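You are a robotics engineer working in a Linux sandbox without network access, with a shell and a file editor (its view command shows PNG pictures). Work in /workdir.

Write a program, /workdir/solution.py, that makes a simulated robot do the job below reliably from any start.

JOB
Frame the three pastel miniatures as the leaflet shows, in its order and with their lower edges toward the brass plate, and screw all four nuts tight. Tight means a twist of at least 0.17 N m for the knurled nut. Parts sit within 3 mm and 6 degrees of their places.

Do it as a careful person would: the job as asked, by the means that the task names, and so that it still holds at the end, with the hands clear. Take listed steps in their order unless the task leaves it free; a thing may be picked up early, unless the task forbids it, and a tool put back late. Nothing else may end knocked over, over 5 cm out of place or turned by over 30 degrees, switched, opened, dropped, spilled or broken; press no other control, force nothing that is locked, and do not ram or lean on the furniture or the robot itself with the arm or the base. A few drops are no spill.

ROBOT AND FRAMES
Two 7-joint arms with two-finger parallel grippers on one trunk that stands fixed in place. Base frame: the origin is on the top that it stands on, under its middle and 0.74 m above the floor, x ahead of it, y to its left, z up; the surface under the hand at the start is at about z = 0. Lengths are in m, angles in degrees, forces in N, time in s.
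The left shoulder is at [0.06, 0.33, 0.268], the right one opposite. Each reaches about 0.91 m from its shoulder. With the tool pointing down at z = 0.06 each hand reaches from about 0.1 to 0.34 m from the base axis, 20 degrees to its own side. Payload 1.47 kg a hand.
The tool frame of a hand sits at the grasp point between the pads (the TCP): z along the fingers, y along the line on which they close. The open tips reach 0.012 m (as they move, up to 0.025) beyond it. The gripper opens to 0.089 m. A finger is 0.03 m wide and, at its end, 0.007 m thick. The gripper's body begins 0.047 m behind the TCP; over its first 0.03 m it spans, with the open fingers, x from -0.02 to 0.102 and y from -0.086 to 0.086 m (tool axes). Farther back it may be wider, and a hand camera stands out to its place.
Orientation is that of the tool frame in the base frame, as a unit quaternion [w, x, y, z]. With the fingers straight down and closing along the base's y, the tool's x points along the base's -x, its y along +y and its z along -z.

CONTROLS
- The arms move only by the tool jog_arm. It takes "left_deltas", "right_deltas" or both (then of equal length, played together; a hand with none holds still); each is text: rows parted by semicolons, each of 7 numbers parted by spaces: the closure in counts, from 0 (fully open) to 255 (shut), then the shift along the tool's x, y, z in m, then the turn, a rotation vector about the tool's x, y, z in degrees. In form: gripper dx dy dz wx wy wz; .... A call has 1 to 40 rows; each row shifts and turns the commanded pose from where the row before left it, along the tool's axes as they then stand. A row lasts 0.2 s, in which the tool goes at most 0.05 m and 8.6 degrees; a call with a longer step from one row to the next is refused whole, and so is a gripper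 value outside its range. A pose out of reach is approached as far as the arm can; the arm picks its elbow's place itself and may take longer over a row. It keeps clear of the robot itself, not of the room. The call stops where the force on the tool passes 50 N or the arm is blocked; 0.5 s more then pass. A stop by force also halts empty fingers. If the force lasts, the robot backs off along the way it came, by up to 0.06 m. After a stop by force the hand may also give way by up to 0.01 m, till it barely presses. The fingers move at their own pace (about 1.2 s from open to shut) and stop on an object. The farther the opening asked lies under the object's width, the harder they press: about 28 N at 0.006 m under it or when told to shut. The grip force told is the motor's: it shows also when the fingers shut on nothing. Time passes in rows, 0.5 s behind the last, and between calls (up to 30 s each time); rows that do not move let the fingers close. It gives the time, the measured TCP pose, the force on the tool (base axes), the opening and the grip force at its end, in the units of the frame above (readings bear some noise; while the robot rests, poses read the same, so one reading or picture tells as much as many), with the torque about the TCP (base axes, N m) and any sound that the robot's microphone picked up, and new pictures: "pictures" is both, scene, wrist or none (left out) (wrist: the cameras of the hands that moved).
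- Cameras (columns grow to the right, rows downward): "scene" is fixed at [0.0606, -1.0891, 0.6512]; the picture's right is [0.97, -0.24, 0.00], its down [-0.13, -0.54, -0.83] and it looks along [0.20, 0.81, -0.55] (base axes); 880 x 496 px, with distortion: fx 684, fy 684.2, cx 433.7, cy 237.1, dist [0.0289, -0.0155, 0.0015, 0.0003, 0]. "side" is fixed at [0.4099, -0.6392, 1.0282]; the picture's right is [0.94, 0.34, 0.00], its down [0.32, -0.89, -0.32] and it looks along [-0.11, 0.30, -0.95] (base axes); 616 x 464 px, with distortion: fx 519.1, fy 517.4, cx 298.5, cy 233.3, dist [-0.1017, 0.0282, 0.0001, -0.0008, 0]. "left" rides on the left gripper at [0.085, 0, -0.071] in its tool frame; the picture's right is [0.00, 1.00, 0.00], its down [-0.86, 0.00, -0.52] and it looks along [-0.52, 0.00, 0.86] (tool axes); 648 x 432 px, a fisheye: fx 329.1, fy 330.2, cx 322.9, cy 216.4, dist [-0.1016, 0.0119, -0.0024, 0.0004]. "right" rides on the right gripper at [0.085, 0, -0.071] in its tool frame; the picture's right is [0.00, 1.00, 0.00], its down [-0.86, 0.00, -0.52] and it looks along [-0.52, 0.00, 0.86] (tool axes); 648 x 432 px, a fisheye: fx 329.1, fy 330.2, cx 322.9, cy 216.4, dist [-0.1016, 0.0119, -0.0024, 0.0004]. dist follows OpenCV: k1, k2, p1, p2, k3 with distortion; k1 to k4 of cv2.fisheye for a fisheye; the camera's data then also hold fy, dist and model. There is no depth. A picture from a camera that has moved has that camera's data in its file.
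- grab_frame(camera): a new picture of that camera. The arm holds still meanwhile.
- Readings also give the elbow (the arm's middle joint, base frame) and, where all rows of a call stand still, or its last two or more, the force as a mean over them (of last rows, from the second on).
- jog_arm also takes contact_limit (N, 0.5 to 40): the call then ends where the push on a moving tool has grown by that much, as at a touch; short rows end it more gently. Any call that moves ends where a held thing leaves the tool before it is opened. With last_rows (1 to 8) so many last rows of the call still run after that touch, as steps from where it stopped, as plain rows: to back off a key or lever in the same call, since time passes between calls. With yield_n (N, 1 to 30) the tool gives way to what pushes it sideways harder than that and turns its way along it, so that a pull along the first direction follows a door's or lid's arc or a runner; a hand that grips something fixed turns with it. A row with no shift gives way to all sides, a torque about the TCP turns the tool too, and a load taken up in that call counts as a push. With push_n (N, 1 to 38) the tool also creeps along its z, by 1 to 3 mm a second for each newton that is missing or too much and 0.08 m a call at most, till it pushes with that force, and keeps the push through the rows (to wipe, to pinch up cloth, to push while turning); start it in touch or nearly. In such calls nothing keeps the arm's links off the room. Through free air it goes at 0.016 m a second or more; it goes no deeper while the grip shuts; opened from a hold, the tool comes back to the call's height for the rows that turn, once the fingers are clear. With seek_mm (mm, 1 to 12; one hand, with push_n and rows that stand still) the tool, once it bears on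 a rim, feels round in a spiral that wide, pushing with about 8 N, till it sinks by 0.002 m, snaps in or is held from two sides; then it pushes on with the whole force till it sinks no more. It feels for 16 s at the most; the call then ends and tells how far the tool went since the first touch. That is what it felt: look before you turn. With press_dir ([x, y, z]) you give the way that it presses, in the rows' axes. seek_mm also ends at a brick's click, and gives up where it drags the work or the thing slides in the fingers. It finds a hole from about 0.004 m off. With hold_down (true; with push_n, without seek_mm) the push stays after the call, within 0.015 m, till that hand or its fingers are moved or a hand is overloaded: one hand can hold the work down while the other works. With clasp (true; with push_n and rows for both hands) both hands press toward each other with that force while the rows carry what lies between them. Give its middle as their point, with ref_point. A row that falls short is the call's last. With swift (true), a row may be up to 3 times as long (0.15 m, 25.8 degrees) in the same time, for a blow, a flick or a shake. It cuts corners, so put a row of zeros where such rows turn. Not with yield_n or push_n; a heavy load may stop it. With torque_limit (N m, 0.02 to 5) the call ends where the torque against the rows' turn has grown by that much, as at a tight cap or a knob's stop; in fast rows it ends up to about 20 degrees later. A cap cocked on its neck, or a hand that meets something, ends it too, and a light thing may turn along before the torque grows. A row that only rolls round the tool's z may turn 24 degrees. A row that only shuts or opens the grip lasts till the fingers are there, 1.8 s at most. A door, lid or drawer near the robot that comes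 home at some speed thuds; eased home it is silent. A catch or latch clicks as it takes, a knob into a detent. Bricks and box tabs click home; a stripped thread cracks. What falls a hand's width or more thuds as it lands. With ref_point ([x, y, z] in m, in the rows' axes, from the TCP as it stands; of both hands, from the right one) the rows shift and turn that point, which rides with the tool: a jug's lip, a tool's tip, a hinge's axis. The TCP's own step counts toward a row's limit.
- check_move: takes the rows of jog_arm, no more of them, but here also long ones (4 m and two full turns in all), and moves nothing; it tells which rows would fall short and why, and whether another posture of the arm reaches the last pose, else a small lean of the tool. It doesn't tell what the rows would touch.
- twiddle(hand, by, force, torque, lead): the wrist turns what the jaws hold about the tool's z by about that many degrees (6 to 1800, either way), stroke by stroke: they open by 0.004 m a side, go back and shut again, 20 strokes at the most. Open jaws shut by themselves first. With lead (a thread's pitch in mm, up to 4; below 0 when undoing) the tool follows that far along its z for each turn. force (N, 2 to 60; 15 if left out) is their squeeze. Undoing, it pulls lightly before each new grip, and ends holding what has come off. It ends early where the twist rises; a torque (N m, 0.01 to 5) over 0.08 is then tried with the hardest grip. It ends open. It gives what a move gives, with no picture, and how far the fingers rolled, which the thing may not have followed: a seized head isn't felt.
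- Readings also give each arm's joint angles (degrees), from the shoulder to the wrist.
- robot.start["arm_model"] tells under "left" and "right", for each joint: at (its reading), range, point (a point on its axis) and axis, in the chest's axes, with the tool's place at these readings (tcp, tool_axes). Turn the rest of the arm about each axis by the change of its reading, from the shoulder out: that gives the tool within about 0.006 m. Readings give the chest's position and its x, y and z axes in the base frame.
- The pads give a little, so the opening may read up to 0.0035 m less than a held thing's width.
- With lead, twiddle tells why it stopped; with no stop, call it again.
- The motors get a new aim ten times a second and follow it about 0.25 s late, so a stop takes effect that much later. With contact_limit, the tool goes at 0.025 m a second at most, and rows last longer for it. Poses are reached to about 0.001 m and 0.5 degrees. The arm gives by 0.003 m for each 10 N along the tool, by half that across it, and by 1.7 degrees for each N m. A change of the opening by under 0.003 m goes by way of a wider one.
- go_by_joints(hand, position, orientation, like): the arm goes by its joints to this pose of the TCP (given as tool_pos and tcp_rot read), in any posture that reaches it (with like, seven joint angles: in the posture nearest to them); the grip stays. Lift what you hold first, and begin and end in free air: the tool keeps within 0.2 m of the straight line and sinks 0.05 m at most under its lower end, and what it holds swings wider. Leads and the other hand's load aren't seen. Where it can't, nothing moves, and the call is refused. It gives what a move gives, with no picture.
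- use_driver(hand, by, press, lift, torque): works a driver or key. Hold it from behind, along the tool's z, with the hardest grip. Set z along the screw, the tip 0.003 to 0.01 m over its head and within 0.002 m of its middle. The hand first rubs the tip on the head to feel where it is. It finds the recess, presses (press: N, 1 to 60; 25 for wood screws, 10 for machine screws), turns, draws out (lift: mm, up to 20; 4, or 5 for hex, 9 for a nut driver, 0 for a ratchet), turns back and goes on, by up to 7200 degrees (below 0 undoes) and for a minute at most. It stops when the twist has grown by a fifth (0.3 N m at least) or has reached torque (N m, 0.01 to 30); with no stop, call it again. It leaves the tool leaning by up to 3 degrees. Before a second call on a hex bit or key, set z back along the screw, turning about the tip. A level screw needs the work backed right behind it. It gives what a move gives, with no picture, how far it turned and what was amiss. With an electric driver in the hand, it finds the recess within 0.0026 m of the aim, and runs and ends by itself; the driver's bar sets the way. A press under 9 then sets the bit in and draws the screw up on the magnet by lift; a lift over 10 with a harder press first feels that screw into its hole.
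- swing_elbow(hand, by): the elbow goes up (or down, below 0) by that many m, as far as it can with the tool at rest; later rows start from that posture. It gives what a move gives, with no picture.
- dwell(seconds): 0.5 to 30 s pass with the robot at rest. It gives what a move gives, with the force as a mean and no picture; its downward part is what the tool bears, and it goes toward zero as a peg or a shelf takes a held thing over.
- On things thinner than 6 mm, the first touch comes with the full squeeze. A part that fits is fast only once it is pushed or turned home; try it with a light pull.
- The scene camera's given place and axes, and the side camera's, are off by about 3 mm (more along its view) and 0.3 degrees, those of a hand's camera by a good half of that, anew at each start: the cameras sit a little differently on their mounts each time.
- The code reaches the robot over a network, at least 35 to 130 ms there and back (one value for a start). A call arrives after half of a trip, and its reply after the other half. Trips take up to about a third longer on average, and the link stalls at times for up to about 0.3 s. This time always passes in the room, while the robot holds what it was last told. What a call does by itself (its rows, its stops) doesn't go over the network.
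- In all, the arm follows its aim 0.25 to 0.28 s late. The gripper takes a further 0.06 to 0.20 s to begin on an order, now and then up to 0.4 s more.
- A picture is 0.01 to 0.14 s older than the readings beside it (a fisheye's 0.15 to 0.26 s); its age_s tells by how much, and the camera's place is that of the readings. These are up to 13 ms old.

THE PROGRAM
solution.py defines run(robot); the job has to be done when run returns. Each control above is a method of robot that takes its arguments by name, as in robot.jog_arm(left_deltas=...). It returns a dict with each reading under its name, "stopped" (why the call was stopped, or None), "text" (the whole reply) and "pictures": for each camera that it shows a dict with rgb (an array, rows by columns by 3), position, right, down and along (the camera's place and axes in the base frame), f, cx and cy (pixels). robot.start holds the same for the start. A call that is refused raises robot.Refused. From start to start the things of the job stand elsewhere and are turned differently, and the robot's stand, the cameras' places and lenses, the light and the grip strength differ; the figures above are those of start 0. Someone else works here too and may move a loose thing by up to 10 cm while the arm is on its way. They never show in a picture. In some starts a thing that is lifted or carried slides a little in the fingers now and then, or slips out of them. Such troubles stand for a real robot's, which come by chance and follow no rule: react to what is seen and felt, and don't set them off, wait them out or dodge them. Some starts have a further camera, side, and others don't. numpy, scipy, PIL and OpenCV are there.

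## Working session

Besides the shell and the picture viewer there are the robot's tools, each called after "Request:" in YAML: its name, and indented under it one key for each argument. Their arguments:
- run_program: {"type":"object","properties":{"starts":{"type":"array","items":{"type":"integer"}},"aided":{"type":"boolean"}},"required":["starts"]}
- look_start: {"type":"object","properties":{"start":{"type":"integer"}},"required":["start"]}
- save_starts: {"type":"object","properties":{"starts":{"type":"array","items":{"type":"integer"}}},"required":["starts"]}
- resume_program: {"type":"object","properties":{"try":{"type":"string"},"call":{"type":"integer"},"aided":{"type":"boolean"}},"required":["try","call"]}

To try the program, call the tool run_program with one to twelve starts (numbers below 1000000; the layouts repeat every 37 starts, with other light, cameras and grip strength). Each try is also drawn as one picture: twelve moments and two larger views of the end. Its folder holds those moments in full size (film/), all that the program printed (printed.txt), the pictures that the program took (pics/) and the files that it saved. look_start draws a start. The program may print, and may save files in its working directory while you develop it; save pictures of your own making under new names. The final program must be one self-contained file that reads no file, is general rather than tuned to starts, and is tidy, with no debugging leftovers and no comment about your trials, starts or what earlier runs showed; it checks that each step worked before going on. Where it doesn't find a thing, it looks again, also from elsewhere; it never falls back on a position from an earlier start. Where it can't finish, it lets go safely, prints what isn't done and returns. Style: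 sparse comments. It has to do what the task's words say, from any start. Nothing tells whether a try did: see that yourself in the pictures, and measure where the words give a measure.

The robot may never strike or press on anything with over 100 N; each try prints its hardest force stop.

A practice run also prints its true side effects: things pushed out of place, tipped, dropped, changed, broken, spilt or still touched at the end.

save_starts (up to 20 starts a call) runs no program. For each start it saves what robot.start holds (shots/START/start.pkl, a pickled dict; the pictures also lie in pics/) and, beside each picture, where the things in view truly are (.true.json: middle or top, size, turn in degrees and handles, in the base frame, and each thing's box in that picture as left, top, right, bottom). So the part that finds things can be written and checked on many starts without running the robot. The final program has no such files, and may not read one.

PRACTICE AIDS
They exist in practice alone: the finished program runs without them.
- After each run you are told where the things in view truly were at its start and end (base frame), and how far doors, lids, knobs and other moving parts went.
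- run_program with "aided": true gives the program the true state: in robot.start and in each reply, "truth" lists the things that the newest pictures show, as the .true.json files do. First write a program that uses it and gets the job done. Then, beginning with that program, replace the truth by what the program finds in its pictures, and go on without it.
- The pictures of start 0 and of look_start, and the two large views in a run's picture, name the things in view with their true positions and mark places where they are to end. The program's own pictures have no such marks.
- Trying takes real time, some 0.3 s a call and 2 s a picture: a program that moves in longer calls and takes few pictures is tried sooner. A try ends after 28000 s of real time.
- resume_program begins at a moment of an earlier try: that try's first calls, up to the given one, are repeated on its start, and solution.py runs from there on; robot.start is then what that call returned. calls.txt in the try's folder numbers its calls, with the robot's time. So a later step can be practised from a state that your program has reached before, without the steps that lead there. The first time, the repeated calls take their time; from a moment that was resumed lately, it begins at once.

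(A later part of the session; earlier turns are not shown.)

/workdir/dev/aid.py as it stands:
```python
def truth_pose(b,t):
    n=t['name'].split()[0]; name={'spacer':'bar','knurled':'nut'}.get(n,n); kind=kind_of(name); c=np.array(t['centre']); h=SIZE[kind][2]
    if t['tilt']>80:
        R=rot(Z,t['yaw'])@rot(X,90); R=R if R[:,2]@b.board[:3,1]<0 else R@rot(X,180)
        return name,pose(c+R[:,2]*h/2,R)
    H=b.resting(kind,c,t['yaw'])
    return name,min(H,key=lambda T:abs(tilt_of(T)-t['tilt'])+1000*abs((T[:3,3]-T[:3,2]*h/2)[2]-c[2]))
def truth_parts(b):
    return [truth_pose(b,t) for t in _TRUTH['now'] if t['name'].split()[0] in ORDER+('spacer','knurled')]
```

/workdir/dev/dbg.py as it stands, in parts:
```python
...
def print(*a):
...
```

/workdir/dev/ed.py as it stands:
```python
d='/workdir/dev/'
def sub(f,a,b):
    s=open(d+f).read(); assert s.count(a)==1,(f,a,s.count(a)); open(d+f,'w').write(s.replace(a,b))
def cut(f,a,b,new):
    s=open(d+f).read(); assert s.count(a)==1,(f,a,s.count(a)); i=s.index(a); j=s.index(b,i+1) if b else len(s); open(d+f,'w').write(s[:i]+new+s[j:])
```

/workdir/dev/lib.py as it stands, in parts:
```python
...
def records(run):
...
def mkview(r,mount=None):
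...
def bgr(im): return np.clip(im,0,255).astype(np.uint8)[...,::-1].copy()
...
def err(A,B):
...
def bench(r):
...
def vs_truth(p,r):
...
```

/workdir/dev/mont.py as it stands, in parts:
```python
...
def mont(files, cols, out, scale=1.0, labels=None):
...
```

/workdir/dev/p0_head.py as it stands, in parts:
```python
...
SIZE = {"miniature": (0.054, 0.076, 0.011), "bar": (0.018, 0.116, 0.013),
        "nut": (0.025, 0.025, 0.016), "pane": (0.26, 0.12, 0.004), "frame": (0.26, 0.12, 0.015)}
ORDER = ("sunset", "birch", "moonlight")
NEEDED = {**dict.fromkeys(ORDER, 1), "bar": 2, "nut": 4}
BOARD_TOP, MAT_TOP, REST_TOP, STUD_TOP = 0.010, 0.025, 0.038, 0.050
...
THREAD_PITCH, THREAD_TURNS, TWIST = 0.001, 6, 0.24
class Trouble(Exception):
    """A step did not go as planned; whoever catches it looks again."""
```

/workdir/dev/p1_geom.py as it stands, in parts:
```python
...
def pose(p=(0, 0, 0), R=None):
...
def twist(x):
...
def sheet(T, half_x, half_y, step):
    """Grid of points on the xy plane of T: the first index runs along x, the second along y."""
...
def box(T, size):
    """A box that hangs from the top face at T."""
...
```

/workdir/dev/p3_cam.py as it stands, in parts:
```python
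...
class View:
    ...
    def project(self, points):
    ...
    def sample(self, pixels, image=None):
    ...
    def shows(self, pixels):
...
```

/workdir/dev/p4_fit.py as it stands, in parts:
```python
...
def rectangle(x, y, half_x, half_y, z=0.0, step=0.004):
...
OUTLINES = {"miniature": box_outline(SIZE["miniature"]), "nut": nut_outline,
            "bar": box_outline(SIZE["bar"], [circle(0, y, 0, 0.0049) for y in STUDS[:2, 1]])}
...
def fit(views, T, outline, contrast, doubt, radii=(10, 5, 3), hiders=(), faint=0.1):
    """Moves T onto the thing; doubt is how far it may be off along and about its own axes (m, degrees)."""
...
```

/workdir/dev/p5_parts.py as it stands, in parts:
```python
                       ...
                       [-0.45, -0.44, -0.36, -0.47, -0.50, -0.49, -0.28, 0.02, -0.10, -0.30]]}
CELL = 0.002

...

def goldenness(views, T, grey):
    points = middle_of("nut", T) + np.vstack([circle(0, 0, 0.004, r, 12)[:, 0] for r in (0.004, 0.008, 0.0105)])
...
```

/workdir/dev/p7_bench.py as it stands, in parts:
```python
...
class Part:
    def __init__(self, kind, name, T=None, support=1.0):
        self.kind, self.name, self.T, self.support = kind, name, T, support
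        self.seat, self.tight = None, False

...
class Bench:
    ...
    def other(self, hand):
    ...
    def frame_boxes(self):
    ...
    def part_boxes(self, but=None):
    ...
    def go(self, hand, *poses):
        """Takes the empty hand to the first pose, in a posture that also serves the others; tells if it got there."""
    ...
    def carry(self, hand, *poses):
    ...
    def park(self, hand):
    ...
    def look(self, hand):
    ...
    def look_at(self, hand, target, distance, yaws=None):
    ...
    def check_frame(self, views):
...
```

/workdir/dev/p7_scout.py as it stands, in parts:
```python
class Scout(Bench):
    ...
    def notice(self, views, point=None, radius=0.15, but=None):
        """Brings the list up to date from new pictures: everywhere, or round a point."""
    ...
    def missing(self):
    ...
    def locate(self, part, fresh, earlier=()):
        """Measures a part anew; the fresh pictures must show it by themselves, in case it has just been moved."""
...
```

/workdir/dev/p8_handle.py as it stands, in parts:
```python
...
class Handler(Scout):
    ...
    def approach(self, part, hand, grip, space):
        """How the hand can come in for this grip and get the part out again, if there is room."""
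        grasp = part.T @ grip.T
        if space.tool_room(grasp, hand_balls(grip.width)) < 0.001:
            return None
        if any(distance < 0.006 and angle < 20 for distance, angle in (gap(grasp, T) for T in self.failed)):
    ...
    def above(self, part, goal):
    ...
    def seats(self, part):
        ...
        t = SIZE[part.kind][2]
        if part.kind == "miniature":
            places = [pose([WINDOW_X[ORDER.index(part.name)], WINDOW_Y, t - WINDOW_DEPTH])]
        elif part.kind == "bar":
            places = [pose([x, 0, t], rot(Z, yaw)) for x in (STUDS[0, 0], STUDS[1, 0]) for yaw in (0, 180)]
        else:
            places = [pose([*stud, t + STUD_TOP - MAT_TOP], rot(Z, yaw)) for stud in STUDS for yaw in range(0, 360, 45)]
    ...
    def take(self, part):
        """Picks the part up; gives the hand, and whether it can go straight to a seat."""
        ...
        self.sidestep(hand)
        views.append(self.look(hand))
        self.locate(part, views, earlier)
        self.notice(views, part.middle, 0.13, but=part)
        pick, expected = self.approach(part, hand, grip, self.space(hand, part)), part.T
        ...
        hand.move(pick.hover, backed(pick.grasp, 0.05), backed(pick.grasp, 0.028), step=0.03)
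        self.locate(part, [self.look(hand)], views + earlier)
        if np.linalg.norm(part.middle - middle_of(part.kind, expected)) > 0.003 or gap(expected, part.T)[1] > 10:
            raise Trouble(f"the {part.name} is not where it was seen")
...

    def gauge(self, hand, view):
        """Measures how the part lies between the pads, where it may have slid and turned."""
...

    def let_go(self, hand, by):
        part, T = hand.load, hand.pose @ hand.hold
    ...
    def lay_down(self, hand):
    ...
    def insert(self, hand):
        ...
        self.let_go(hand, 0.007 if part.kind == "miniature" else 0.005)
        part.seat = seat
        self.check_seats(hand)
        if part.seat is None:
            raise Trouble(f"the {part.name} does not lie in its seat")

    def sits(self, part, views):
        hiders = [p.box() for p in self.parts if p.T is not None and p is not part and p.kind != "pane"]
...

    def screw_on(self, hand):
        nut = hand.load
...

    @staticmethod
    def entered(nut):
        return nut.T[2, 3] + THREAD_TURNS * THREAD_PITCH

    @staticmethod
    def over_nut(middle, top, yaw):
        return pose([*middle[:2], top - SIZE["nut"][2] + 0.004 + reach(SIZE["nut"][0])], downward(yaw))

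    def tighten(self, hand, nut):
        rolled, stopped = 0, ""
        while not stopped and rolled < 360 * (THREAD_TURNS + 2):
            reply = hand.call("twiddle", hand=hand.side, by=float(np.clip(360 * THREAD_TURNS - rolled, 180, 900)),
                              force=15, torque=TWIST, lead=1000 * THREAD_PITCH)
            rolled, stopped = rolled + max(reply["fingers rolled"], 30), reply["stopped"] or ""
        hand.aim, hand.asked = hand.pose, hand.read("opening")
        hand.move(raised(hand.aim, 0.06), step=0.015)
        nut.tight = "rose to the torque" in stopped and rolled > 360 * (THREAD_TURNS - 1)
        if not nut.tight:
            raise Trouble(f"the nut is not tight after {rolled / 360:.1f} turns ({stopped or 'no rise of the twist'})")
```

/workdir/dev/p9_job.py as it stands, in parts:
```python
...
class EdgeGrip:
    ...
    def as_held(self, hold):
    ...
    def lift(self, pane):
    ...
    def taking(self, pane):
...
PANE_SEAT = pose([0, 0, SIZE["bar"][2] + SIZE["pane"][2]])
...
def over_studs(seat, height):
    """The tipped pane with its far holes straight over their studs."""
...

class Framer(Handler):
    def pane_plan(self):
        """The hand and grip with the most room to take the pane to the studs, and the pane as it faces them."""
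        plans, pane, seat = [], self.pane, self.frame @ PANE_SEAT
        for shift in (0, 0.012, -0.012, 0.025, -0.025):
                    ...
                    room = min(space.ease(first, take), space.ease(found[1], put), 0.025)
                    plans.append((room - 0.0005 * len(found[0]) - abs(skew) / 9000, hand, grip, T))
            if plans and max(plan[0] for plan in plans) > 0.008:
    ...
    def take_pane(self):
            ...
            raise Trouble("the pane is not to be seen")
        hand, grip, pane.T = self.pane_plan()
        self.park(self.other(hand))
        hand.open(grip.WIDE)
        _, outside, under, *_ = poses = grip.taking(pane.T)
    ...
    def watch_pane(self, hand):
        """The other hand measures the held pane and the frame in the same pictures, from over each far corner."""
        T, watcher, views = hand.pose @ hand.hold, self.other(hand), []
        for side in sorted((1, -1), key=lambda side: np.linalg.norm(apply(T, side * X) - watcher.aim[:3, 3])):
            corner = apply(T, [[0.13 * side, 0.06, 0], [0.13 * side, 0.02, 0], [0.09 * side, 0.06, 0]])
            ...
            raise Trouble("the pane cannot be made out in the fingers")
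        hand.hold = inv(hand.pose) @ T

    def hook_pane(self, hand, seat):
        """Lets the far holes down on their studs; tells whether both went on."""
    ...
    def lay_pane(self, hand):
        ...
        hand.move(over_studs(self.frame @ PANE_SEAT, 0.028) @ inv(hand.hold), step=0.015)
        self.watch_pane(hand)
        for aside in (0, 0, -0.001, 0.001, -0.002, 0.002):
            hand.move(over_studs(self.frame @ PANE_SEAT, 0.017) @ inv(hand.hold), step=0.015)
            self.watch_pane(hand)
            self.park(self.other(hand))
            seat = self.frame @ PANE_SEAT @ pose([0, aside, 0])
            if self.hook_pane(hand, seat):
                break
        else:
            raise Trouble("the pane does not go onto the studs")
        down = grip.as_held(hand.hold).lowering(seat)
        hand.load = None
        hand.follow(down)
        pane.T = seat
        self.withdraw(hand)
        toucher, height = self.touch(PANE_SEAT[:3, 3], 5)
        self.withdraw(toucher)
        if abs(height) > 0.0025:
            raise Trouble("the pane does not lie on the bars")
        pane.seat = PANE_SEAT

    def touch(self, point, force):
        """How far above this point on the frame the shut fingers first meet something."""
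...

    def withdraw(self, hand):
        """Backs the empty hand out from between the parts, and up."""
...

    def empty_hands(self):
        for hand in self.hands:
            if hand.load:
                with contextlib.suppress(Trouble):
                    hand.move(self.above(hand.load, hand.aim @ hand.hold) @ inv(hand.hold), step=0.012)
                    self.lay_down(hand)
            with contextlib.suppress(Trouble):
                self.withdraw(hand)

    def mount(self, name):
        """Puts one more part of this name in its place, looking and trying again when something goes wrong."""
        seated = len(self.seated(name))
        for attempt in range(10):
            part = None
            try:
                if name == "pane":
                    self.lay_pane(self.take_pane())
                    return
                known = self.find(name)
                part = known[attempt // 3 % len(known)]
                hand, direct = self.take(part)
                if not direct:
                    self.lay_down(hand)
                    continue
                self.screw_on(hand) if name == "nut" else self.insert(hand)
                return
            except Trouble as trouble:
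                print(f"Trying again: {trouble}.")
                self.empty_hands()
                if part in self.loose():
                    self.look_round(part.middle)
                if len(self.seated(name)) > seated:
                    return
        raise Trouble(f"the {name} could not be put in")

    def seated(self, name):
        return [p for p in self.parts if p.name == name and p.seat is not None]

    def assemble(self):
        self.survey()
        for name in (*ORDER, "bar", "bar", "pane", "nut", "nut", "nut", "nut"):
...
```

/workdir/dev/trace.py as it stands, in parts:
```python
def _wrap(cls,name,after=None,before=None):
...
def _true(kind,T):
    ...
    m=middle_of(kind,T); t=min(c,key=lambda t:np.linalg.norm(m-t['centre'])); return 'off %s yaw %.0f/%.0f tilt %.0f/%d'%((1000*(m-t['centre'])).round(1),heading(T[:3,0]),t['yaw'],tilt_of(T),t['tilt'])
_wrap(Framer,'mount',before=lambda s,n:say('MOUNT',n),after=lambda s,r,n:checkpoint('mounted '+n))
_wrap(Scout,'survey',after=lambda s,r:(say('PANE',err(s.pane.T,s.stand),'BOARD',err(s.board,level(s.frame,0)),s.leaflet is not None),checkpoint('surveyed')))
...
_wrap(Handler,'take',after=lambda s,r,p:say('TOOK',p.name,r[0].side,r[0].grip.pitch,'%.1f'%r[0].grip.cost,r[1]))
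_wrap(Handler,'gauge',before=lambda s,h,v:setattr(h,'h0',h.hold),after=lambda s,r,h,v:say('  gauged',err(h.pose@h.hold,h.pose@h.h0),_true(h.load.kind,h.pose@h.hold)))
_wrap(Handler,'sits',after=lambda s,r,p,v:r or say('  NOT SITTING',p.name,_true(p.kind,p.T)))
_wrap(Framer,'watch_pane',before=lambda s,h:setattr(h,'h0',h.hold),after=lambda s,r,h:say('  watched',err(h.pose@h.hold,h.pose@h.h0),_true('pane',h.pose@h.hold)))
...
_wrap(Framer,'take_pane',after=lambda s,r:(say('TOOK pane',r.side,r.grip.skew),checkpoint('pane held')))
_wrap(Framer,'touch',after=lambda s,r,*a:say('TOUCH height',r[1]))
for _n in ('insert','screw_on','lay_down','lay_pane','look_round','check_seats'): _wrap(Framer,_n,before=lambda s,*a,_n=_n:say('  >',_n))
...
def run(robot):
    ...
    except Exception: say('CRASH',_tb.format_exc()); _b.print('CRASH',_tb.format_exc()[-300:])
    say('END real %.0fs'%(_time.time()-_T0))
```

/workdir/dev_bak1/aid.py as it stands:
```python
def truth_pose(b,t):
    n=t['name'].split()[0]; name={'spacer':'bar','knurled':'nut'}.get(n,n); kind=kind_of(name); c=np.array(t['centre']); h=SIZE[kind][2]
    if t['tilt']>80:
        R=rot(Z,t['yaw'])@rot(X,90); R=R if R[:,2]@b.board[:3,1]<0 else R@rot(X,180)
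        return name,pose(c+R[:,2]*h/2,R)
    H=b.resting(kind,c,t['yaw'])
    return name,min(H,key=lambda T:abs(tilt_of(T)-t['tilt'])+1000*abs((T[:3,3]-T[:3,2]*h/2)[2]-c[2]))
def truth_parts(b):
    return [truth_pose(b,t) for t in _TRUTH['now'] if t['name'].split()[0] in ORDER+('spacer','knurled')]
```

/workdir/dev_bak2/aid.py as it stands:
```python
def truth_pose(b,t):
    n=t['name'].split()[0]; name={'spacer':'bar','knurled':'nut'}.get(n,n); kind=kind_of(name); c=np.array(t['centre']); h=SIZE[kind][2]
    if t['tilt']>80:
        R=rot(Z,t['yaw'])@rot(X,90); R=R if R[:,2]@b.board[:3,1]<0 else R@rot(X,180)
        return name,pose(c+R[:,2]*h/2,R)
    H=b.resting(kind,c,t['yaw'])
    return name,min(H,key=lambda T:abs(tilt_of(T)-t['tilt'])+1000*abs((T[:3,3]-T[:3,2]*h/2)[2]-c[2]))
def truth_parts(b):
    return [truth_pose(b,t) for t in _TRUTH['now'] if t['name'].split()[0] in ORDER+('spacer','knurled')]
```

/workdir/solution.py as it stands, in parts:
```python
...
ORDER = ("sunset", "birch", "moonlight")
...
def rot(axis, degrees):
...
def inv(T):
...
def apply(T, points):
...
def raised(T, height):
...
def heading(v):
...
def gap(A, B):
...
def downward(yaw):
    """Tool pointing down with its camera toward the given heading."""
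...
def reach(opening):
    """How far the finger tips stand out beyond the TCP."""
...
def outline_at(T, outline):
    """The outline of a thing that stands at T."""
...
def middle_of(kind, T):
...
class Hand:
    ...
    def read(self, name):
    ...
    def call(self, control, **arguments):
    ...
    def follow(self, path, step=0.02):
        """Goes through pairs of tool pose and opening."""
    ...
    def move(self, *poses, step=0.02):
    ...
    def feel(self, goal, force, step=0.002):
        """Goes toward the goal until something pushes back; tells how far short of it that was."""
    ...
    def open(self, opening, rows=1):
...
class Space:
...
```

View /workdir/v/a.png

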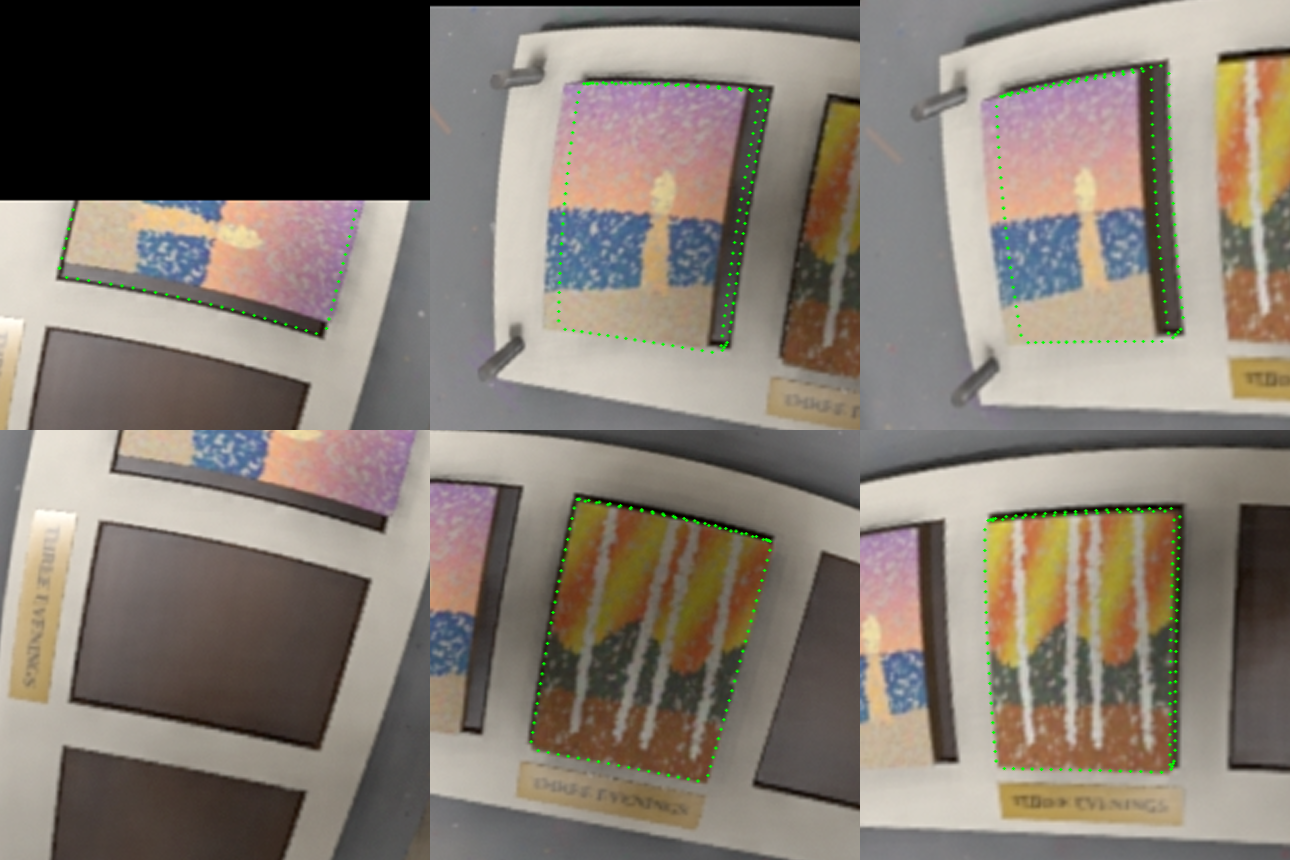

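```bash
cd /workdir/dev; python3 - <<'E'
from lib import *
R=records('025_start0')
TOP=rectangle(0,0,0.027,0.038,step=0.003)
for idx in ([26],[27],[26,27],[33],[39],[45],[39,45]):
  V=[mkview(R[i]) for i in idx]; b=bench(R[idx[0]])
  for p in b.parts:
    if p.seat is not None:
        hiders=[q.box() for q in b.parts if q.T is not None and q is not p and q.kind!='pane']+b.frame_boxes()[1:]
        ol=(lambda e:TOP) if p.kind=='miniature' else OUTLINES['bar']
        res=[fit(V,p.T@pose([*a,0]),ol,other_colour,[0.003,0.003,0,0,0,3],(4,3),hiders) for a in ((0,0),(.004,0),(-.004,0),(0,.004),(0,-.004))]
        T,s=max(res,key=lambda r:r[1]); p.support=s
        q=Part(p.kind,p.name,T,s)
        print(idx,err(T,p.T).round(1)[[0,1,5]],[round(float(r[1]),2) for r in res],vs_truth(q,R[idx[0]]))
E
```

```text
[26] [-0.4  1.1  0. ] [0.92, 0.52, 0.51, 0.76, 0.63] birch s0.92 off [0.9 0.7 0.6] yaw -90/-90 tilt 0/0
[26] [ 2.6  0.9 -0. ] [0.63, 0.63, 0.61, 0.59, 0.37] sunset s0.63 off [-0.6 -7.1 -1.5] yaw -90/-90 tilt 0/3
[27] [ 0.5 -0.2 -0.2] [0.93, 0.78, 0.54, 0.77, 0.73] birch s0.93 off [ 0.7  0.5 -0.5] yaw -90/-90 tilt 0/0
[27] [0.2 0.6 0. ] [0.57, 0.57, 0.56, 0.53, 0.33] sunset s0.57 off [-0.5 -4.3 -1.5] yaw -90/-90 tilt 0/3
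[26, 27] [-0.1  1.1  0.2] [0.94, 0.62, 0.5, 0.74, 0.68] birch s0.94 off [0.9 0.4 0.6] yaw -90/-90 tilt 0/0
[26, 27] [-4.7  0.9  0. ] [0.48, 0.46, 0.59, 0.41, 0.1] sunset s0.59 off [-0.6  0.1 -1.5] yaw -90/-90 tilt 0/3
[33] [ 0.1  1.3 -0.1] [0.95, 0.48, 0.71, 0.78, 0.53] moonlight s0.95 off [-0.  -0.7  0.2] yaw -90/-90 tilt 0/0
[33] [ 0.9  2.4 -0.2] [0.73, 0.51, 0.52, 0.77, 0.61] birch s0.77 off [ 3.   0.5 -0.5] yaw -90/-90 tilt 0/0
[33] [ 3.5  1.  -0. ] [0.56, 0.62, 0.61, 0.45, 0.26] sunset s0.62 off [-0.5 -7.1 -1.5] yaw -90/-90 tilt 0/3
[39] [-0.5  1.   0.1] [0.94, 0.44, 0.73, 0.79, 0.53] moonlight s0.94 off [-0.4 -0.3 -0.5] yaw -90/-90 tilt 0/0
[39] [ 0.3  0.1 -0.1] [0.99, 0.47, 0.54, 0.79, 0.66] birch s0.99 off [-0.2 -0.  -0.5] yaw -90/-90 tilt 0/0
[39] [0.3 0.7 0.1] [0.78, 0.63, 0.34, 0.7, 0.47] sunset s0.78 off [-0.4 -0.1 -0.5] yaw -90/-90 tilt 0/0
[39] [-0.5  1.   0.2] [0.93, 0.29, 0.95, 0.93, 0.69] bar s0.95 off [ 0.7  0.  -0.8] yaw -90/90 tilt 1/0
[45] [ 0.8  1.2 -0.2] [0.94, 0.46, 0.75, 0.79, 0.52] moonlight s0.94 off [ 0.  -0.4 -0.5] yaw -90/-90 tilt 0/0
[45] [-0.2  0.4 -0.1] [0.75, 0.51, 0.53, 0.57, 0.47] birch s0.75 off [ 0.1  1.5 -0.5] yaw -90/-90 tilt 0/0
[45] [1.4 1.1 0. ] [0.79, 0.66, 0.6, 0.7, 0.49] sunset s0.79 off [-0.3 -0.  -0.5] yaw -90/-90 tilt 0/0
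[45] [ 0.3  0.2 -0.3] [0.94, 0.39, 0.49, 0.78, 0.72] bar s0.94 off [-0.3  0.1 -0.5] yaw -90/90 tilt 0/0
[45] [ 1.3  0.6 -0.3] [0.97, 0.97, 0.36, 0.96, 0.68] bar s0.97 off [ 0.2 -1.6 -0.9] yaw -90/-90 tilt 0/0
[39, 45] [-0.4  1.2  0. ] [0.95, 0.55, 0.69, 0.78, 0.52] moonlight s0.95 off [-0.2 -0.4 -0.5] yaw -90/-90 tilt 0/0
[39, 45] [ 0.3  0.2 -0.1] [0.98, 0.45, 0.55, 0.76, 0.62] birch s0.98 off [-0.1 -0.  -0.5] yaw -90/-90 tilt 0/0
[39, 45] [0.3 0.8 0.1] [0.79, 0.64, 0.32, 0.7, 0.48] sunset s0.79 off [-0.4 -0.1 -0.5] yaw -90/-90 tilt 0/0
[39, 45] [-0.6  1.1  0.3] [0.95, 0.31, 0.94, 0.93, 0.7] bar s0.95 off [ 0.7  0.1 -0.8] yaw -90/90 tilt 1/0
```

```bash
cd /workdir/dev; python3 - <<'E'
from ed import *
sub('p5_parts.py','''def goldenness(''','''def grain(view, T, margin=0):
    """The fine detail of a miniature's face as if seen from straight above, with a margin of so many cells."""
    pixels = view.project(sheet(T, 0.025 + margin * GRAIN, 0.036 + margin * GRAIN, GRAIN))
    image, shown = np.log(view.sample(pixels) + 6), view.shows(pixels)[..., None].astype(np.float32)
    smooth = cv2.GaussianBlur(image * shown, (0, 0), 4) / (cv2.GaussianBlur(shown, (0, 0), 4)[..., None] + 1e-6)
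    return np.clip(image - smooth, -0.25, 0.25) * shown


def match_face(view, T, face, motions):
    """Slides T, and tries these other motions of it, till the face seen earlier lies on the view's; also how well."""
    def slid(T, margin):
        likeness = cv2.matchTemplate(grain(view, T, margin), face, cv2.TM_CCORR_NORMED)
        likeness = cv2.resize(likeness, None, fx=5, fy=5, interpolation=cv2.INTER_CUBIC)
        at = np.unravel_index(likeness.argmax(), likeness.shape)
        return T @ pose([*((np.array(at) - 2) / 5 - margin) * GRAIN, 0]), float(likeness[at])

    steps = np.array(list(itertools.product((0, 1, -1), repeat=len(motions)))) @ motions
    best = max((slid(T @ twist(size * step), 32) for size in (1, 2) for step in steps), key=lambda found: found[1])
    for size in (0.5, 0.5, 0.25, 0.25, 0.12, 0.06):
        best = max((slid(best[0] @ twist(size * step), 8) for step in steps), key=lambda found: found[1])
    return best


def goldenness(''')
sub('p5_parts.py','CELL = 0.002','CELL, GRAIN = 0.002, 0.0005')
E
python3 - <<'E'
from lib import *
R=records('025_start0'); faces={}
for r in R:
    i=r['n']
    if r['load'] in ORDER and not R[i-1]['load']:
        b=bench(R[i-1]); p=[p for p in b.parts if p.name==r['load']][0]; b.grey=np.array([-0.03,-0.05,4.7])
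        V=[mkview(R[j]) for j in (i-1,i-2,i-3)]; b.grey=None; b.notice(V,p.middle,0.13,but=p); b.locate(p,V[:1],V[1:]); faces[p.name]=grain(V[0],p.T)
    if r['load'] in ORDER:
        v=mkview(r); T0=r['T']@r['hold']
        for e in ([0,0,0,0,0,0],[.008,0,.004,0,.15,0],[-.006,0,.008,0,-.25,0]):
            t0=time.time(); T,s=match_face(v,T0@twist(e),faces[r['load']],np.array([[0,0,0.004,0,0,0],[0,0,0,0,0.1,0]]))
            print(i,'gauge',err(T,T0).round(1),vs_truth(Part('miniature',r['load'],T,s),r),'%.1fs'%(time.time()-t0))
    if 'check_seats' in r['tag']:
        b=bench(r); v=mkview(r)
        for p in b.parts:
            if p.seat is not None and p.kind=='miniature':
                T,s=match_face(v,p.T,faces[p.name],np.array([[0,0,0,0,0,0.05]]))
                print(i,'seat',err(T,p.T).round(1)[[0,1,5]],vs_truth(Part('miniature',p.name,T,s),r))
mont([bgr(128+f*500) for f in faces.values()],3,'/workdir/v/a.png',2)
E
```

```text
18 gauge [ 0.5  0.2 -0.2 -0.   0.3 -0. ] sunset s0.88 off [0.6 0.2 0.1] yaw -90/-90 tilt 1/0 0.8s
18 gauge [ 0.4  0.3 -0.2 -0.   0.3 -0. ] sunset s0.88 off [0.7 0.3 0.2] yaw -90/-90 tilt 1/0 0.7s
18 gauge [ 0.6  0.2 -0.3  0.  -0.   0. ] sunset s0.89 off [0.6 0.1 0.1] yaw -90/-90 tilt 0/0 0.7s
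19 gauge [-0.2  0.1 -0.2  0.   0.   0. ] sunset s0.89 off [ 0.2 -0.2  0.3] yaw -90/-90 tilt 0/0 0.7s
19 gauge [-0.2  0.1 -0.2  0.   0.   0. ] sunset s0.89 off [ 0.2 -0.2  0.3] yaw -90/-90 tilt 0/0 0.7s
19 gauge [-0.   0.  -0.3  0.  -0.  -0. ] sunset s0.89 off [ 0.1 -0.4  0.2] yaw -90/-90 tilt 0/0 0.7s
20 seat [-3.9 -0.1  0.2] sunset s0.55 off [ 0.   0.9 -0.1] yaw -90/-90 tilt 0/3
24 gauge [0.3 0.1 0.8 0.  0.  0. ] birch s0.95 off [ 0.1 -0.2  0.3] yaw -90/-90 tilt 0/0 0.7s
24 gauge [ 0.3 -0.   0.6 -0.  -0.  -0. ] birch s0.95 off [-0.  -0.2  0.2] yaw -90/-90 tilt 0/0 0.7s
24 gauge [ 0.3  0.   0.7  0.  -0.  -0. ] birch s0.95 off [-0.  -0.2  0.2] yaw -90/-90 tilt 0/0 0.7s
25 gauge [0.2 0.7 0.2 0.  0.  0. ] birch s0.95 off [ 0.3 -0.5  0.4] yaw -90/-90 tilt 0/0 0.7s
25 gauge [ 0.2  0.6  0.2  0.   0.  -0. ] birch s0.95 off [ 0.2 -0.5  0.3] yaw -90/-90 tilt 0/0 0.8s
25 gauge [ 0.2  0.7  0.2  0.  -0.  -0. ] birch s0.95 off [ 0.3 -0.5  0.4] yaw -90/-90 tilt 0/0 0.7s
26 seat [-0.1  1.3  0. ] birch s0.93 off [1.1 0.4 0.6] yaw -90/-90 tilt 0/0
26 seat [-6.2  0.5  0.9] sunset s0.84 off [-1.   1.6 -1.5] yaw -89/-90 tilt 0/3
27 seat [ 0.4 -0.  -0.2] birch s0.92 off [ 0.8  0.5 -0.5] yaw -90/-90 tilt 0/0
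27 seat [-6.2  0.2  0.7] sunset s0.77 off [-0.9  2.1 -1.5] yaw -89/-90 tilt 0/3
31 gauge [ 0.2 -0.3  0.2  0.   0.   0. ] moonlight s0.90 off [ 0.2 -0.3  0.3] yaw -90/-90 tilt 0/0 0.7s
31 gauge [ 0.2 -0.3  0.2  0.  -0.  -0. ] moonlight s0.90 off [ 0.2 -0.3  0.2] yaw -90/-90 tilt 0/0 0.7s
31 gauge [ 0.2 -0.3  0.2  0.  -0.  -0. ] moonlight s0.90 off [ 0.2 -0.3  0.2] yaw -90/-90 tilt 0/0 0.7s
32 gauge [0.2 0.2 0.2 0.  0.  0. ] moonlight s0.92 off [-0.5 -0.6 -0. ] yaw -90/-90 tilt 0/0 0.7s
32 gauge [ 0.2  0.1  0.2  0.   0.  -0. ] moonlight s0.92 off [-0.6 -0.6 -0.1] yaw -90/-90 tilt 0/0 0.9s
32 gauge [ 0.1  0.1  0.2  0.  -0.   0. ] moonlight s0.92 off [-0.6 -0.5 -0.1] yaw -90/-90 tilt 0/0 0.7s
33 seat [0.3 1.1 0. ] moonlight s0.90 off [-0.2 -0.8  0.2] yaw -90/-90 tilt 0/0
33 seat [ 1.1  0.4 -0.2] birch s0.95 off [ 1.   0.3 -0.5] yaw -90/-90 tilt 0/0
33 seat [-5.1  0.6  0.7] sunset s0.84 off [-0.8  1.5 -1.5] yaw -89/-90 tilt 0/3
39 seat [-0.4  0.9  0.2] moonlight s0.91 off [-0.5 -0.4 -0.5] yaw -90/-90 tilt 0/0
39 seat [ 0.4  0.3 -0.2] birch s0.95 off [ 0.  -0.2 -0.5] yaw -90/-90 tilt 0/0
39 seat [-0.4  0.8  0.2] sunset s0.90 off [-0.4  0.6 -0.5] yaw -90/-90 tilt 0/0
45 seat [0.9 1.1 0. ] moonlight s0.92 off [-0.1 -0.5 -0.5] yaw -90/-90 tilt 0/0
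45 seat [ 1.6  0.5 -0.3] birch s0.96 off [ 0.2 -0.2 -0.5] yaw -90/-90 tilt 0/0
45 seat [0.6 1.1 0. ] sunset s0.91 off [-0.3  0.8 -0.5] yaw -90/-90 tilt 0/0
```

```bash
cd /workdir/dev; python3 - <<'E'
from ed import *
sub('p7_bench.py','self.seat, self.tight = None, False','self.seat, self.face, self.tight = None, None, False')
sub('p8_handle.py','''        self.locate(part, [self.look(hand)], views + earlier)
''','''        views.append(self.look(hand))
        self.locate(part, views[-1:], views[:-1] + earlier)
''')
sub('p8_handle.py','''        grasp = part.T @ grip.T
        self.failed.append(grasp)
''','''        if part.kind == "miniature":
            part.face = max((grain(view, part.T) for view in views), key=lambda face: np.abs(face).sum())
        grasp = part.T @ grip.T
        self.failed.append(grasp)
''')
cut('p8_handle.py','    def gauge(','    def let_go(','''    @staticmethod
    def gauge(hand, view):
        """Measures how the part lies between the pads, where it may have slid and turned."""
        part, hold = hand.load, hand.hold
        if part.kind == "miniature":
            motions = np.array([[0, 0, 0.004, 0, 0, 0], [0, 0, 0, *0.1 * hold[1, :3]]])
            T, support = match_face(view, view.tool @ hold, part.face, motions)
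        else:
            pivot = pose(middle_of(part.kind, hold))
            outline, start = outline_at(inv(pivot) @ hold, OUTLINES[part.kind]), view.tool @ pivot
            doubt = [0.004, 0.0005, 0.002, 0.5, 5, 0.5]
            T, support = fit([view], start, outline, other_colour, doubt, (4, 3))
            slides = itertools.product((0, 0.006, -0.006, 0.012, -0.012), (0, 0.005), (0, 0.2, -0.2))
            for x, z, pitch in sorted(slides, key=lambda slide: np.abs(slide) @ [1, 1, 0.03]):
                if support < 0.8:
                    slid = fit([view], start @ twist([x, 0, z, 0, pitch, 0]), outline, other_colour, doubt, (12, 6, 3))
                    T, support = slid if slid[1] > support + 0.04 else (T, support)
            T = T @ inv(pivot) @ hold
        if support < 0.6:
            raise Trouble(f"the {part.name} cannot be made out in the fingers")
        hand.hold = inv(view.tool) @ T

''')
cut('p8_handle.py','    def sits(','    def screw_on(','''    def sits(self, part, view):
        if part.kind == "miniature":
            T, support = match_face(view, part.T, part.face, np.array([[0, 0, 0, 0, 0, 0.05]]))
        else:
            hiders = self.part_boxes(part) + self.frame_boxes()
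            T, support = fit([view], part.T, OUTLINES["bar"], other_colour, [0.002, 0.002, 0, 0, 0, 2], (5, 3), hiders)
        rim = rectangle(0, 0, *np.array(SIZE[part.kind][:2]) / 2)[:, 0]
        return support > 0.6 and np.abs(apply(inv(part.T) @ T, rim) - rim).max() < 0.0025

    def check_seats(self, hand):
        """Looks the frame over; a part that shows in its seat in none of the pictures counts as loose again."""
        doubted = [p for p in self.parts if p.seat is not None]
        for distance in (0.2, 0.17, 0.19, 0.15):
            target = np.mean([p.middle for p in doubted], 0) if distance == 0.2 else doubted[0].middle
            view = self.look_at(hand, target, distance)
            if view:
                self.check_frame([view])
                doubted = [part for part in doubted if not self.sits(part, view)]
                if not doubted:
                    return
        for part in doubted:
            part.seat = None
        raise Trouble(f"the {doubted[0].name} does not lie in its seat", doubted[0])

''')
sub('p8_handle.py','''        self.check_seats(hand)
        if part.seat is None:
            raise Trouble(f"the {part.name} does not lie in its seat")
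''','''        part.T = self.frame @ seat
        self.check_seats(hand)
''')
sub('p8_handle.py','''        part.seat = seat
        part.T = self.frame @ seat
''','''        part.seat, part.T = seat, self.frame @ seat
''')
sub('p8_handle.py','''does not lie in its seat", doubted[0])''','''does not lie in its seat")''')
cut('p8_handle.py','    def tighten(',None,'''    def tighten(self, hand, nut):
        """Turns the nut under the hand till the twist rises, then feels whether it is down on the pane."""
        rolled, stopped = 0, ""
        while not stopped and rolled < 360 * (THREAD_TURNS + 2):
            reply = hand.call("twiddle", hand=hand.side, by=float(np.clip(360 * THREAD_TURNS - rolled + 120, 240, 900)),
                              force=15, torque=TWIST, lead=1000 * THREAD_PITCH)
            rolled, stopped = rolled + max(reply["fingers rolled"], 30), reply["stopped"] or ""
        hand.aim, hand.asked = hand.pose, hand.read("opening")
        hand.move(raised(hand.aim, 0.04), step=0.015)
        height = self.touch(hand, nut.seat[:3, 3], 3)
        nut.tight = "rose to the torque" in stopped and abs(height) < 0.002
        if not nut.tight:
            raise Trouble(f"the nut is {1000 * height:.0f} mm high after {rolled / 360:.1f} turns ({stopped})")

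    def touch(self, hand, point, force):
        """How far above this point on the frame the shut fingers first meet something."""
        point = apply(self.frame, point)
        hand.open(0.002)
        for turn in (0, 90, -90, 180):
            T = pose(point + reach(0.002) * Z, downward(heading(hand.aim[:3, 0]) + turn))
            if self.go(hand, raised(T, 0.04), T):
                hand.move(raised(T, 0.018))
                hand.feel(raised(T, -0.004), force)
                height = hand.pose[2, 3] - T[2, 3]
                hand.move(raised(T, 0.05), step=0.015)
                return height
        raise Trouble("the hand cannot get over the frame")
''')
cut('p9_job.py','    def touch(','    def withdraw(','''    def put_pane_back(self, hand):
        grip = hand.grip.as_held(hand.hold)
        _, outside, _, lifted, top = grip.taking(self.stand @ pose(R=rot(Z, hand.grip.turn)))
        self.carry(hand, top, lifted)
        hand.move(lifted, step=0.012)
        hand.load, self.pane.T = None, self.stand
        hand.follow(grip.lift(self.stand @ pose(R=rot(Z, hand.grip.turn)))[::-1] + [(raised(outside, -0.003), grip.WIDE)])

''')
sub('p9_job.py','''        toucher, height = self.touch(PANE_SEAT[:3, 3], 5)
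        self.withdraw(toucher)
        if abs(height) > 0.0025:
''','''        self.park(self.other(self.main))
        if abs(self.touch(self.main, PANE_SEAT[:3, 3], 5)) > 0.0025:
''')
sub('p9_job.py','''        hand.hold = inv(hand.pose) @ T

''','''        before, hand.hold = hand.hold, inv(hand.pose) @ T
        return gap(before, hand.hold)[0] < 0.003

''')
cut('p9_job.py','''        self.watch_pane(hand)
        for aside''','''        down = grip''','''        self.watch_pane(hand)
        for aside in (0, 0, -0.001, 0.001, -0.002, 0.002):
            for height in (0.017, 0.021, 0.025):
                hand.move(over_studs(self.frame @ PANE_SEAT, height) @ inv(hand.hold), step=0.015)
                if self.watch_pane(hand):
                    break
            self.park(self.other(hand))
            seat = self.frame @ PANE_SEAT @ pose([0, aside, 0])
            if self.hook_pane(hand, seat):
                break
        else:
            raise Trouble("the pane does not go onto the studs")
''')
sub('p9_job.py','''from over each far corner."""''','''from over each far corner.

        Tells whether it finds the pane where it was thought to be."""''')
cut('p9_job.py','    def empty_hands(',None,'''    def empty_hands(self):
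        for hand in self.hands:
            with contextlib.suppress(Trouble):
                if hand.load is self.pane:
                    hand.move(raised(hand.aim, max(0.001, 0.1 - hand.aim[2, 3])), step=0.012)
                    self.park(self.other(hand))
                    self.put_pane_back(hand)
                elif hand.load:
                    hand.move(self.above(hand.load, hand.aim @ hand.hold) @ inv(hand.hold), step=0.012)
                    self.lay_down(hand)
            with contextlib.suppress(Trouble):
                self.withdraw(hand)

    def mount(self, part):
        if part is self.pane:
            return self.lay_pane(self.take_pane())
        hand, direct = self.take(part)
        if not direct:
            self.lay_down(hand)
        elif part.kind == "nut":
            self.screw_on(hand)
        else:
            self.insert(hand)

    def recover(self, part):
        """Frees the hands, forgets the part and looks for it afresh."""
        self.empty_hands()
        if part in self.loose():
            self.parts.remove(part)
            with contextlib.suppress(Trouble):
                self.look_round(part.middle)

    def undone(self):
        """The names of the parts that are not yet in place, in the leaflet's order."""
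        done = collections.Counter(p.name for p in self.parts if p.seat is not None and (p.kind != "nut" or p.tight))
        return [name for name, count in NEEDED.items() for _ in range(count - done[name])]

    def assemble(self):
        self.survey()
        tries = collections.Counter()
        while self.undone():
            name, left = self.undone()[0], len(self.undone())
            tries[left] += 1
            if tries[left] > 8:
                raise Trouble(f"the {name} could not be put in")
            part = self.pane if name == "pane" else self.find(name)
            try:
                self.mount(part)
            except Trouble as trouble:
                print(f"Trying again: {trouble}.")
                self.recover(part)


def run(robot):
    framer = Framer(robot)
    try:
        framer.assemble()
    except Trouble as trouble:
        print(f"Stopped: {trouble}. Not done: {', '.join(framer.undone())}.")
        framer.empty_hands()
    for hand in framer.hands if framer.board is not None else ():
        with contextlib.suppress(Trouble):
            framer.park(hand)
''')
sub('p0_head.py','"bar": 2, "nut": 4','"bar": 2, "pane": 1, "nut": 4')
sub('p9_job.py','''                    plans.append((room - 0.0005 * len(found[0]) - abs(skew) / 9000, hand, grip, T))''','''                    plans.append((room - 0.0005 * len(found[0]) - abs(skew) / 9000, hand, grip, T))''')
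sub('p9_job.py','''        _, outside, _, lifted, top = grip.taking(self.stand @ pose(R=rot(Z, hand.grip.turn)))
''','''        _, outside, _, lifted, top = grip.taking(self.pane_home)
''')
sub('p9_job.py','''        hand.load, self.pane.T = None, self.stand
        hand.follow(grip.lift(self.stand @ pose(R=rot(Z, hand.grip.turn)))[::-1] + [(raised(outside, -0.003), grip.WIDE)])
''','''        hand.load, self.pane.T = None, self.pane_home
        hand.follow(grip.lift(self.pane_home)[::-1] + [(raised(outside, -0.003), grip.WIDE)])
''')
sub('p9_job.py','''        hand, grip, pane.T = self.pane_plan()
''','''        hand, grip, pane.T = self.pane_plan()
        self.pane_home = pane.T
''')
sub('p9_job.py','''class Framer(Handler):
''','''class Framer(Handler):
    pane_home = None

''')
s=open(d+'trace.py').read()
s=s.replace("""_wrap(Framer,'mount',before=lambda s,n:say('MOUNT',n),after=lambda s,r,n:checkpoint('mounted '+n))""","""_wrap(Framer,'mount',before=lambda s,p:say('MOUNT',p.name),after=lambda s,r,p:checkpoint(('mounted ' if p.seat is not None else 'moved ')+p.name))
_wrap(Framer,'recover',before=lambda s,p:checkpoint('trouble '+p.name,part=s.parts.index(p) if p in s.parts else None))
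_wrap(Scout,'notice_perched',after=lambda s,r,*a:say('  perched; missing',s.missing(),s.parts[-1].name,'%.2f'%s.parts[-1].support,_true(s.parts[-1].kind,s.parts[-1].T)))""")
s=s.replace("""_wrap(Handler,'gauge',before=lambda s,h,v:setattr(h,'h0',h.hold),after=lambda s,r,h,v:say('  gauged',err(h.pose@h.hold,h.pose@h.h0),_true(h.load.kind,h.pose@h.hold)))""","""_g0=Handler.gauge; Handler.gauge=lambda s,h,v:_g0(h,v)
_wrap(Handler,'gauge',before=lambda s,h,v:setattr(h,'h0',h.hold),after=lambda s,r,h,v:say('  gauged',h.load.name,'SLID' if gap(h.hold,h.h0)[0]>0.002 or gap(h.hold,h.h0)[1]>3 else '',err(h.pose@h.hold,h.pose@h.h0),_true(h.load.kind,h.pose@h.hold)))""")
s=s.replace("say('TOUCH height',r[1])","say('TOUCH height %.4f'%r)").replace("say('  NOT SITTING'","say('  not sitting'")
s=s.replace("say('END real %.0fs'%(_time.time()-_T0))","say('END real %.0fs cpu %.0fs undone %s'%(_time.time()-_T0,_time.process_time(),_BENCH[0].undone()))")
open(d+'trace.py','w').write(s)
E
cat > sum.sh <<'E'
# sum.sh RUNGLOB [extra pattern]: the story of each run
for d in /workdir/runs/$1; do echo "== $(basename $d) $(grep '^CHECKPOINT' $d/log.txt | awk '$3=="mounted"{printf "%s%s ", substr($4,1,1),$2}') $(grep '^END' $d/log.txt)"; grep -E "^(TROUBLE|CRASH|PRINT Stop|HOOKED False|CHECKPOINT [0-9]+ (trouble|moved)|  gauged [a-z]+ SLID|${2:-zzz})" $d/log.txt | sed 's/CHECKPOINT/  @/; s/TROUBLE in/T/; s/  */ /g' | cut -c1-${W:-150} | head -${N:-14}; done
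E
sh mk.sh trace.py; python3 -m pyflakes ../solution.py 2>&1 | head
```

```text
python3.13: No module named pyflakes
```

Request:
run_program:
  starts: [5,1,4,11,27,33,35,3,12,20,10,32]
  aided: true

```text
start 5: the simulator could not run this start; take another

start 1: the simulator could not run this start; take another

start 4: the simulator could not run this start; take another

start 11: the simulator could not run this start; take another

start 27: the program ran to its end; ended at 163 s after 116 calls; force stops 0; side effects: none; picture: runs/026_start27/film.png
truly, at the start (base frame, m): sunset miniature middle [0.609, -0.583, 0.015], turned -114.0 degrees; birch miniature middle [0.391, -0.267, 0.016], turned -45.0 degrees; moonlight miniature middle [0.413, -0.549, 0.006], turned 49.0 degrees; spacer bar middle [0.745, -0.523, 0.017], turned 46.0 degrees; spacer bar middle [0.59, -0.43, 0.017], turned 78.0 degrees; acrylic pane middle [0.317, -0.072, 0.04], turned 45.0 degrees; knurled nut middle [0.747, -0.344, 0.018], turned -125.0 degrees; knurled nut middle [0.431, -0.416, 0.012], turned -146.0 degrees; knurled nut middle [0.309, -0.3, 0.012], turned -46.0 degrees; knurled nut middle [0.459, -0.476, 0.008], turned 64.0 degrees; leaflet middle [0.688, -0.064, 0.133], turned -46.0 degrees; frame back middle [0.55, -0.228, 0.03], turned -45.0 degrees; framing work board middle [0.511, -0.267, 0.019], turned -45.0 degrees
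truly, at the end (base frame, m): sunset miniature middle [0.494, -0.34, 0.016], turned 0.0 degrees; birch miniature middle [0.391, -0.267, 0.016], turned -45.0 degrees; moonlight miniature middle [0.413, -0.549, 0.006], turned 49.0 degrees; spacer bar middle [0.745, -0.523, 0.017], turned 46.0 degrees; spacer bar middle [0.59, -0.43, 0.017], turned 78.0 degrees; acrylic pane middle [0.317, -0.072, 0.04], turned 45.0 degrees; knurled nut middle [0.747, -0.344, 0.018], turned -125.0 degrees; knurled nut middle [0.431, -0.416, 0.012], turned -146.0 degrees; knurled nut middle [0.309, -0.3, 0.012], turned -46.0 degrees; knurled nut middle [0.459, -0.476, 0.008], turned 64.0 degrees; framing work board middle [0.511, -0.267, 0.019], turned -45.0 degrees; frame back middle [0.55, -0.228, 0.03], turned -45.0 degrees; leaflet middle [0.688, -0.064, 0.133], turned -46.0 degrees
Trying again: the sunset does not go into its seat.
CRASH ddle + aside, (w if on_side else t) / 2, boxes), -aside)
                ~~~~~~~^^^^^^^^^^^^^^^^^^^^^^^^^^^^^^^^^^^^^^^^^^^^^^^^^^^^^^^^
  File "solution.py", line 188, in settled
    up = planes[tops.argmin(), :3]
                ~~~~~~~~~~~^^
ValueError: attempt to get argmin of an empty sequence

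start 33: the program ran to its end; ended at 906 s after 523 calls; force stops 0; side effects: none; picture: runs/026_start33/film.png
truly, at the start (base frame, m): sunset miniature middle [0.342, -0.063, 0.016], turned -89.0 degrees; birch miniature middle [0.304, 0.065, 0.016], turned 17.0 degrees; moonlight miniature middle [0.262, 0.425, 0.016], turned 18.0 degrees; spacer bar middle [0.438, 0.06, 0.017], turned -117.0 degrees; spacer bar middle [0.221, -0.026, 0.016], turned 69.0 degrees; acrylic pane middle [0.373, 0.525, 0.04], turned 0.0 degrees; knurled nut middle [0.162, 0.15, 0.008], turned -153.0 degrees; knurled nut middle [0.313, -0.122, 0.018], turned 162.0 degrees; knurled nut middle [0.414, -0.114, 0.018], turned -137.0 degrees; knurled nut middle [0.204, -0.093, 0.008], turned 112.0 degrees; frame back middle [0.428, 0.25, 0.03], turned -90.0 degrees; framing work board middle [0.373, 0.25, 0.019], turned -90.0 degrees; leaflet middle [0.641, 0.188, 0.133], turned -89.0 degrees
truly, at the end (base frame, m): sunset miniature middle [0.432, 0.322, 0.028], turned -90.0 degrees; birch miniature middle [0.432, 0.25, 0.028], turned -90.0 degrees; moonlight miniature middle [0.432, 0.179, 0.028], turned -90.0 degrees; spacer bar middle [0.427, 0.369, 0.032], turned 90.0 degrees; spacer bar middle [0.422, 0.104, 0.019], turned -176.0 degrees; acrylic pane middle [0.373, 0.525, 0.04], turned 0.0 degrees; knurled nut middle [0.162, 0.15, 0.008], turned -153.0 degrees; knurled nut middle [0.313, -0.122, 0.018], turned 162.0 degrees; knurled nut middle [0.414, -0.114, 0.018], turned -137.0 degrees; knurled nut middle [0.204, -0.093, 0.008], turned 112.0 degrees
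Trying again: the birch does not go into its seat.
Trying again: the moonlight slipped out of the fingers.
Trying again: the bar slipped out of the fingers.
Trying again: the bar is not where it was seen.
Trying again: the bar is not where it was seen.
Stopped: no loose bar is to be seen. Not done: bar, pane, nut, nut, nut, nut.

start 35: the simulator could not run this start; take another

start 3: the program ran to its end; ended at 512 s after 309 calls; force stops 0; side effects: none; picture: runs/026_start3/film.png
truly, at the start (base frame, m): sunset miniature middle [0.216, 0.034, 0.014], turned -102.0 degrees; birch miniature middle [0.341, 0.519, 0.016], turned -175.0 degrees; moonlight miniature middle [0.126, -0.072, 0.006], turned 61.0 degrees; spacer bar middle [0.434, -0.196, 0.017], turned 54.0 degrees; spacer bar middle [0.34, -0.202, 0.017], turned 6.0 degrees; acrylic pane middle [0.373, 0.425, 0.04], turned 0.0 degrees; knurled nut middle [0.177, 0.171, 0.008], turned -69.0 degrees; knurled nut middle [0.257, -0.132, 0.018], turned 16.0 degrees; knurled nut middle [0.311, 0.225, 0.018], turned -121.0 degrees; knurled nut middle [0.224, -0.221, 0.018], turned -117.0 degrees; frame back middle [0.428, 0.15, 0.03], turned -90.0 degrees; framing work board middle [0.373, 0.15, 0.019], turned -90.0 degrees; leaflet middle [0.652, 0.131, 0.133], turned -90.0 degrees
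truly, at the end (base frame, m): sunset miniature middle [0.432, 0.222, 0.028], turned -90.0 degrees; birch miniature middle [0.433, 0.15, 0.028], turned -90.0 degrees; moonlight miniature middle [0.161, 0.016, 0.006], turned 65.0 degrees; spacer bar middle [0.434, -0.196, 0.017], turned 54.0 degrees; spacer bar middle [0.34, -0.202, 0.017], turned 6.0 degrees; acrylic pane middle [0.373, 0.425, 0.04], turned 0.0 degrees; knurled nut middle [0.177, 0.171, 0.008], turned -69.0 degrees; knurled nut middle [0.257, -0.132, 0.018], turned 16.0 degrees; knurled nut middle [0.311, 0.225, 0.018], turned -121.0 degrees; knurled nut middle [0.224, -0.221, 0.018], turned -117.0 degrees
Trying again: the moonlight is not where it was seen.
Trying again: the moonlight is not where it was seen.
Trying again: the moonlight is not where it was seen.
Trying again: the moonlight is not where it was seen.
Trying again: the moonlight is not where it was seen.
Trying again: the moonlight is not where it was seen.
Trying again: the moonlight is not where it was seen.
Trying again: the moonlight is not where it was seen.
Stopped: the moonlight could not be put in. Not done: moonlight, bar, bar, pane, nut, nut, nut, nut.

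start 12: the simulator could not run this start; take another

start 20: the simulator could not run this start; take another

start 10: the simulator could not run this start; take another

start 32: the simulator could not run this start; take another
```

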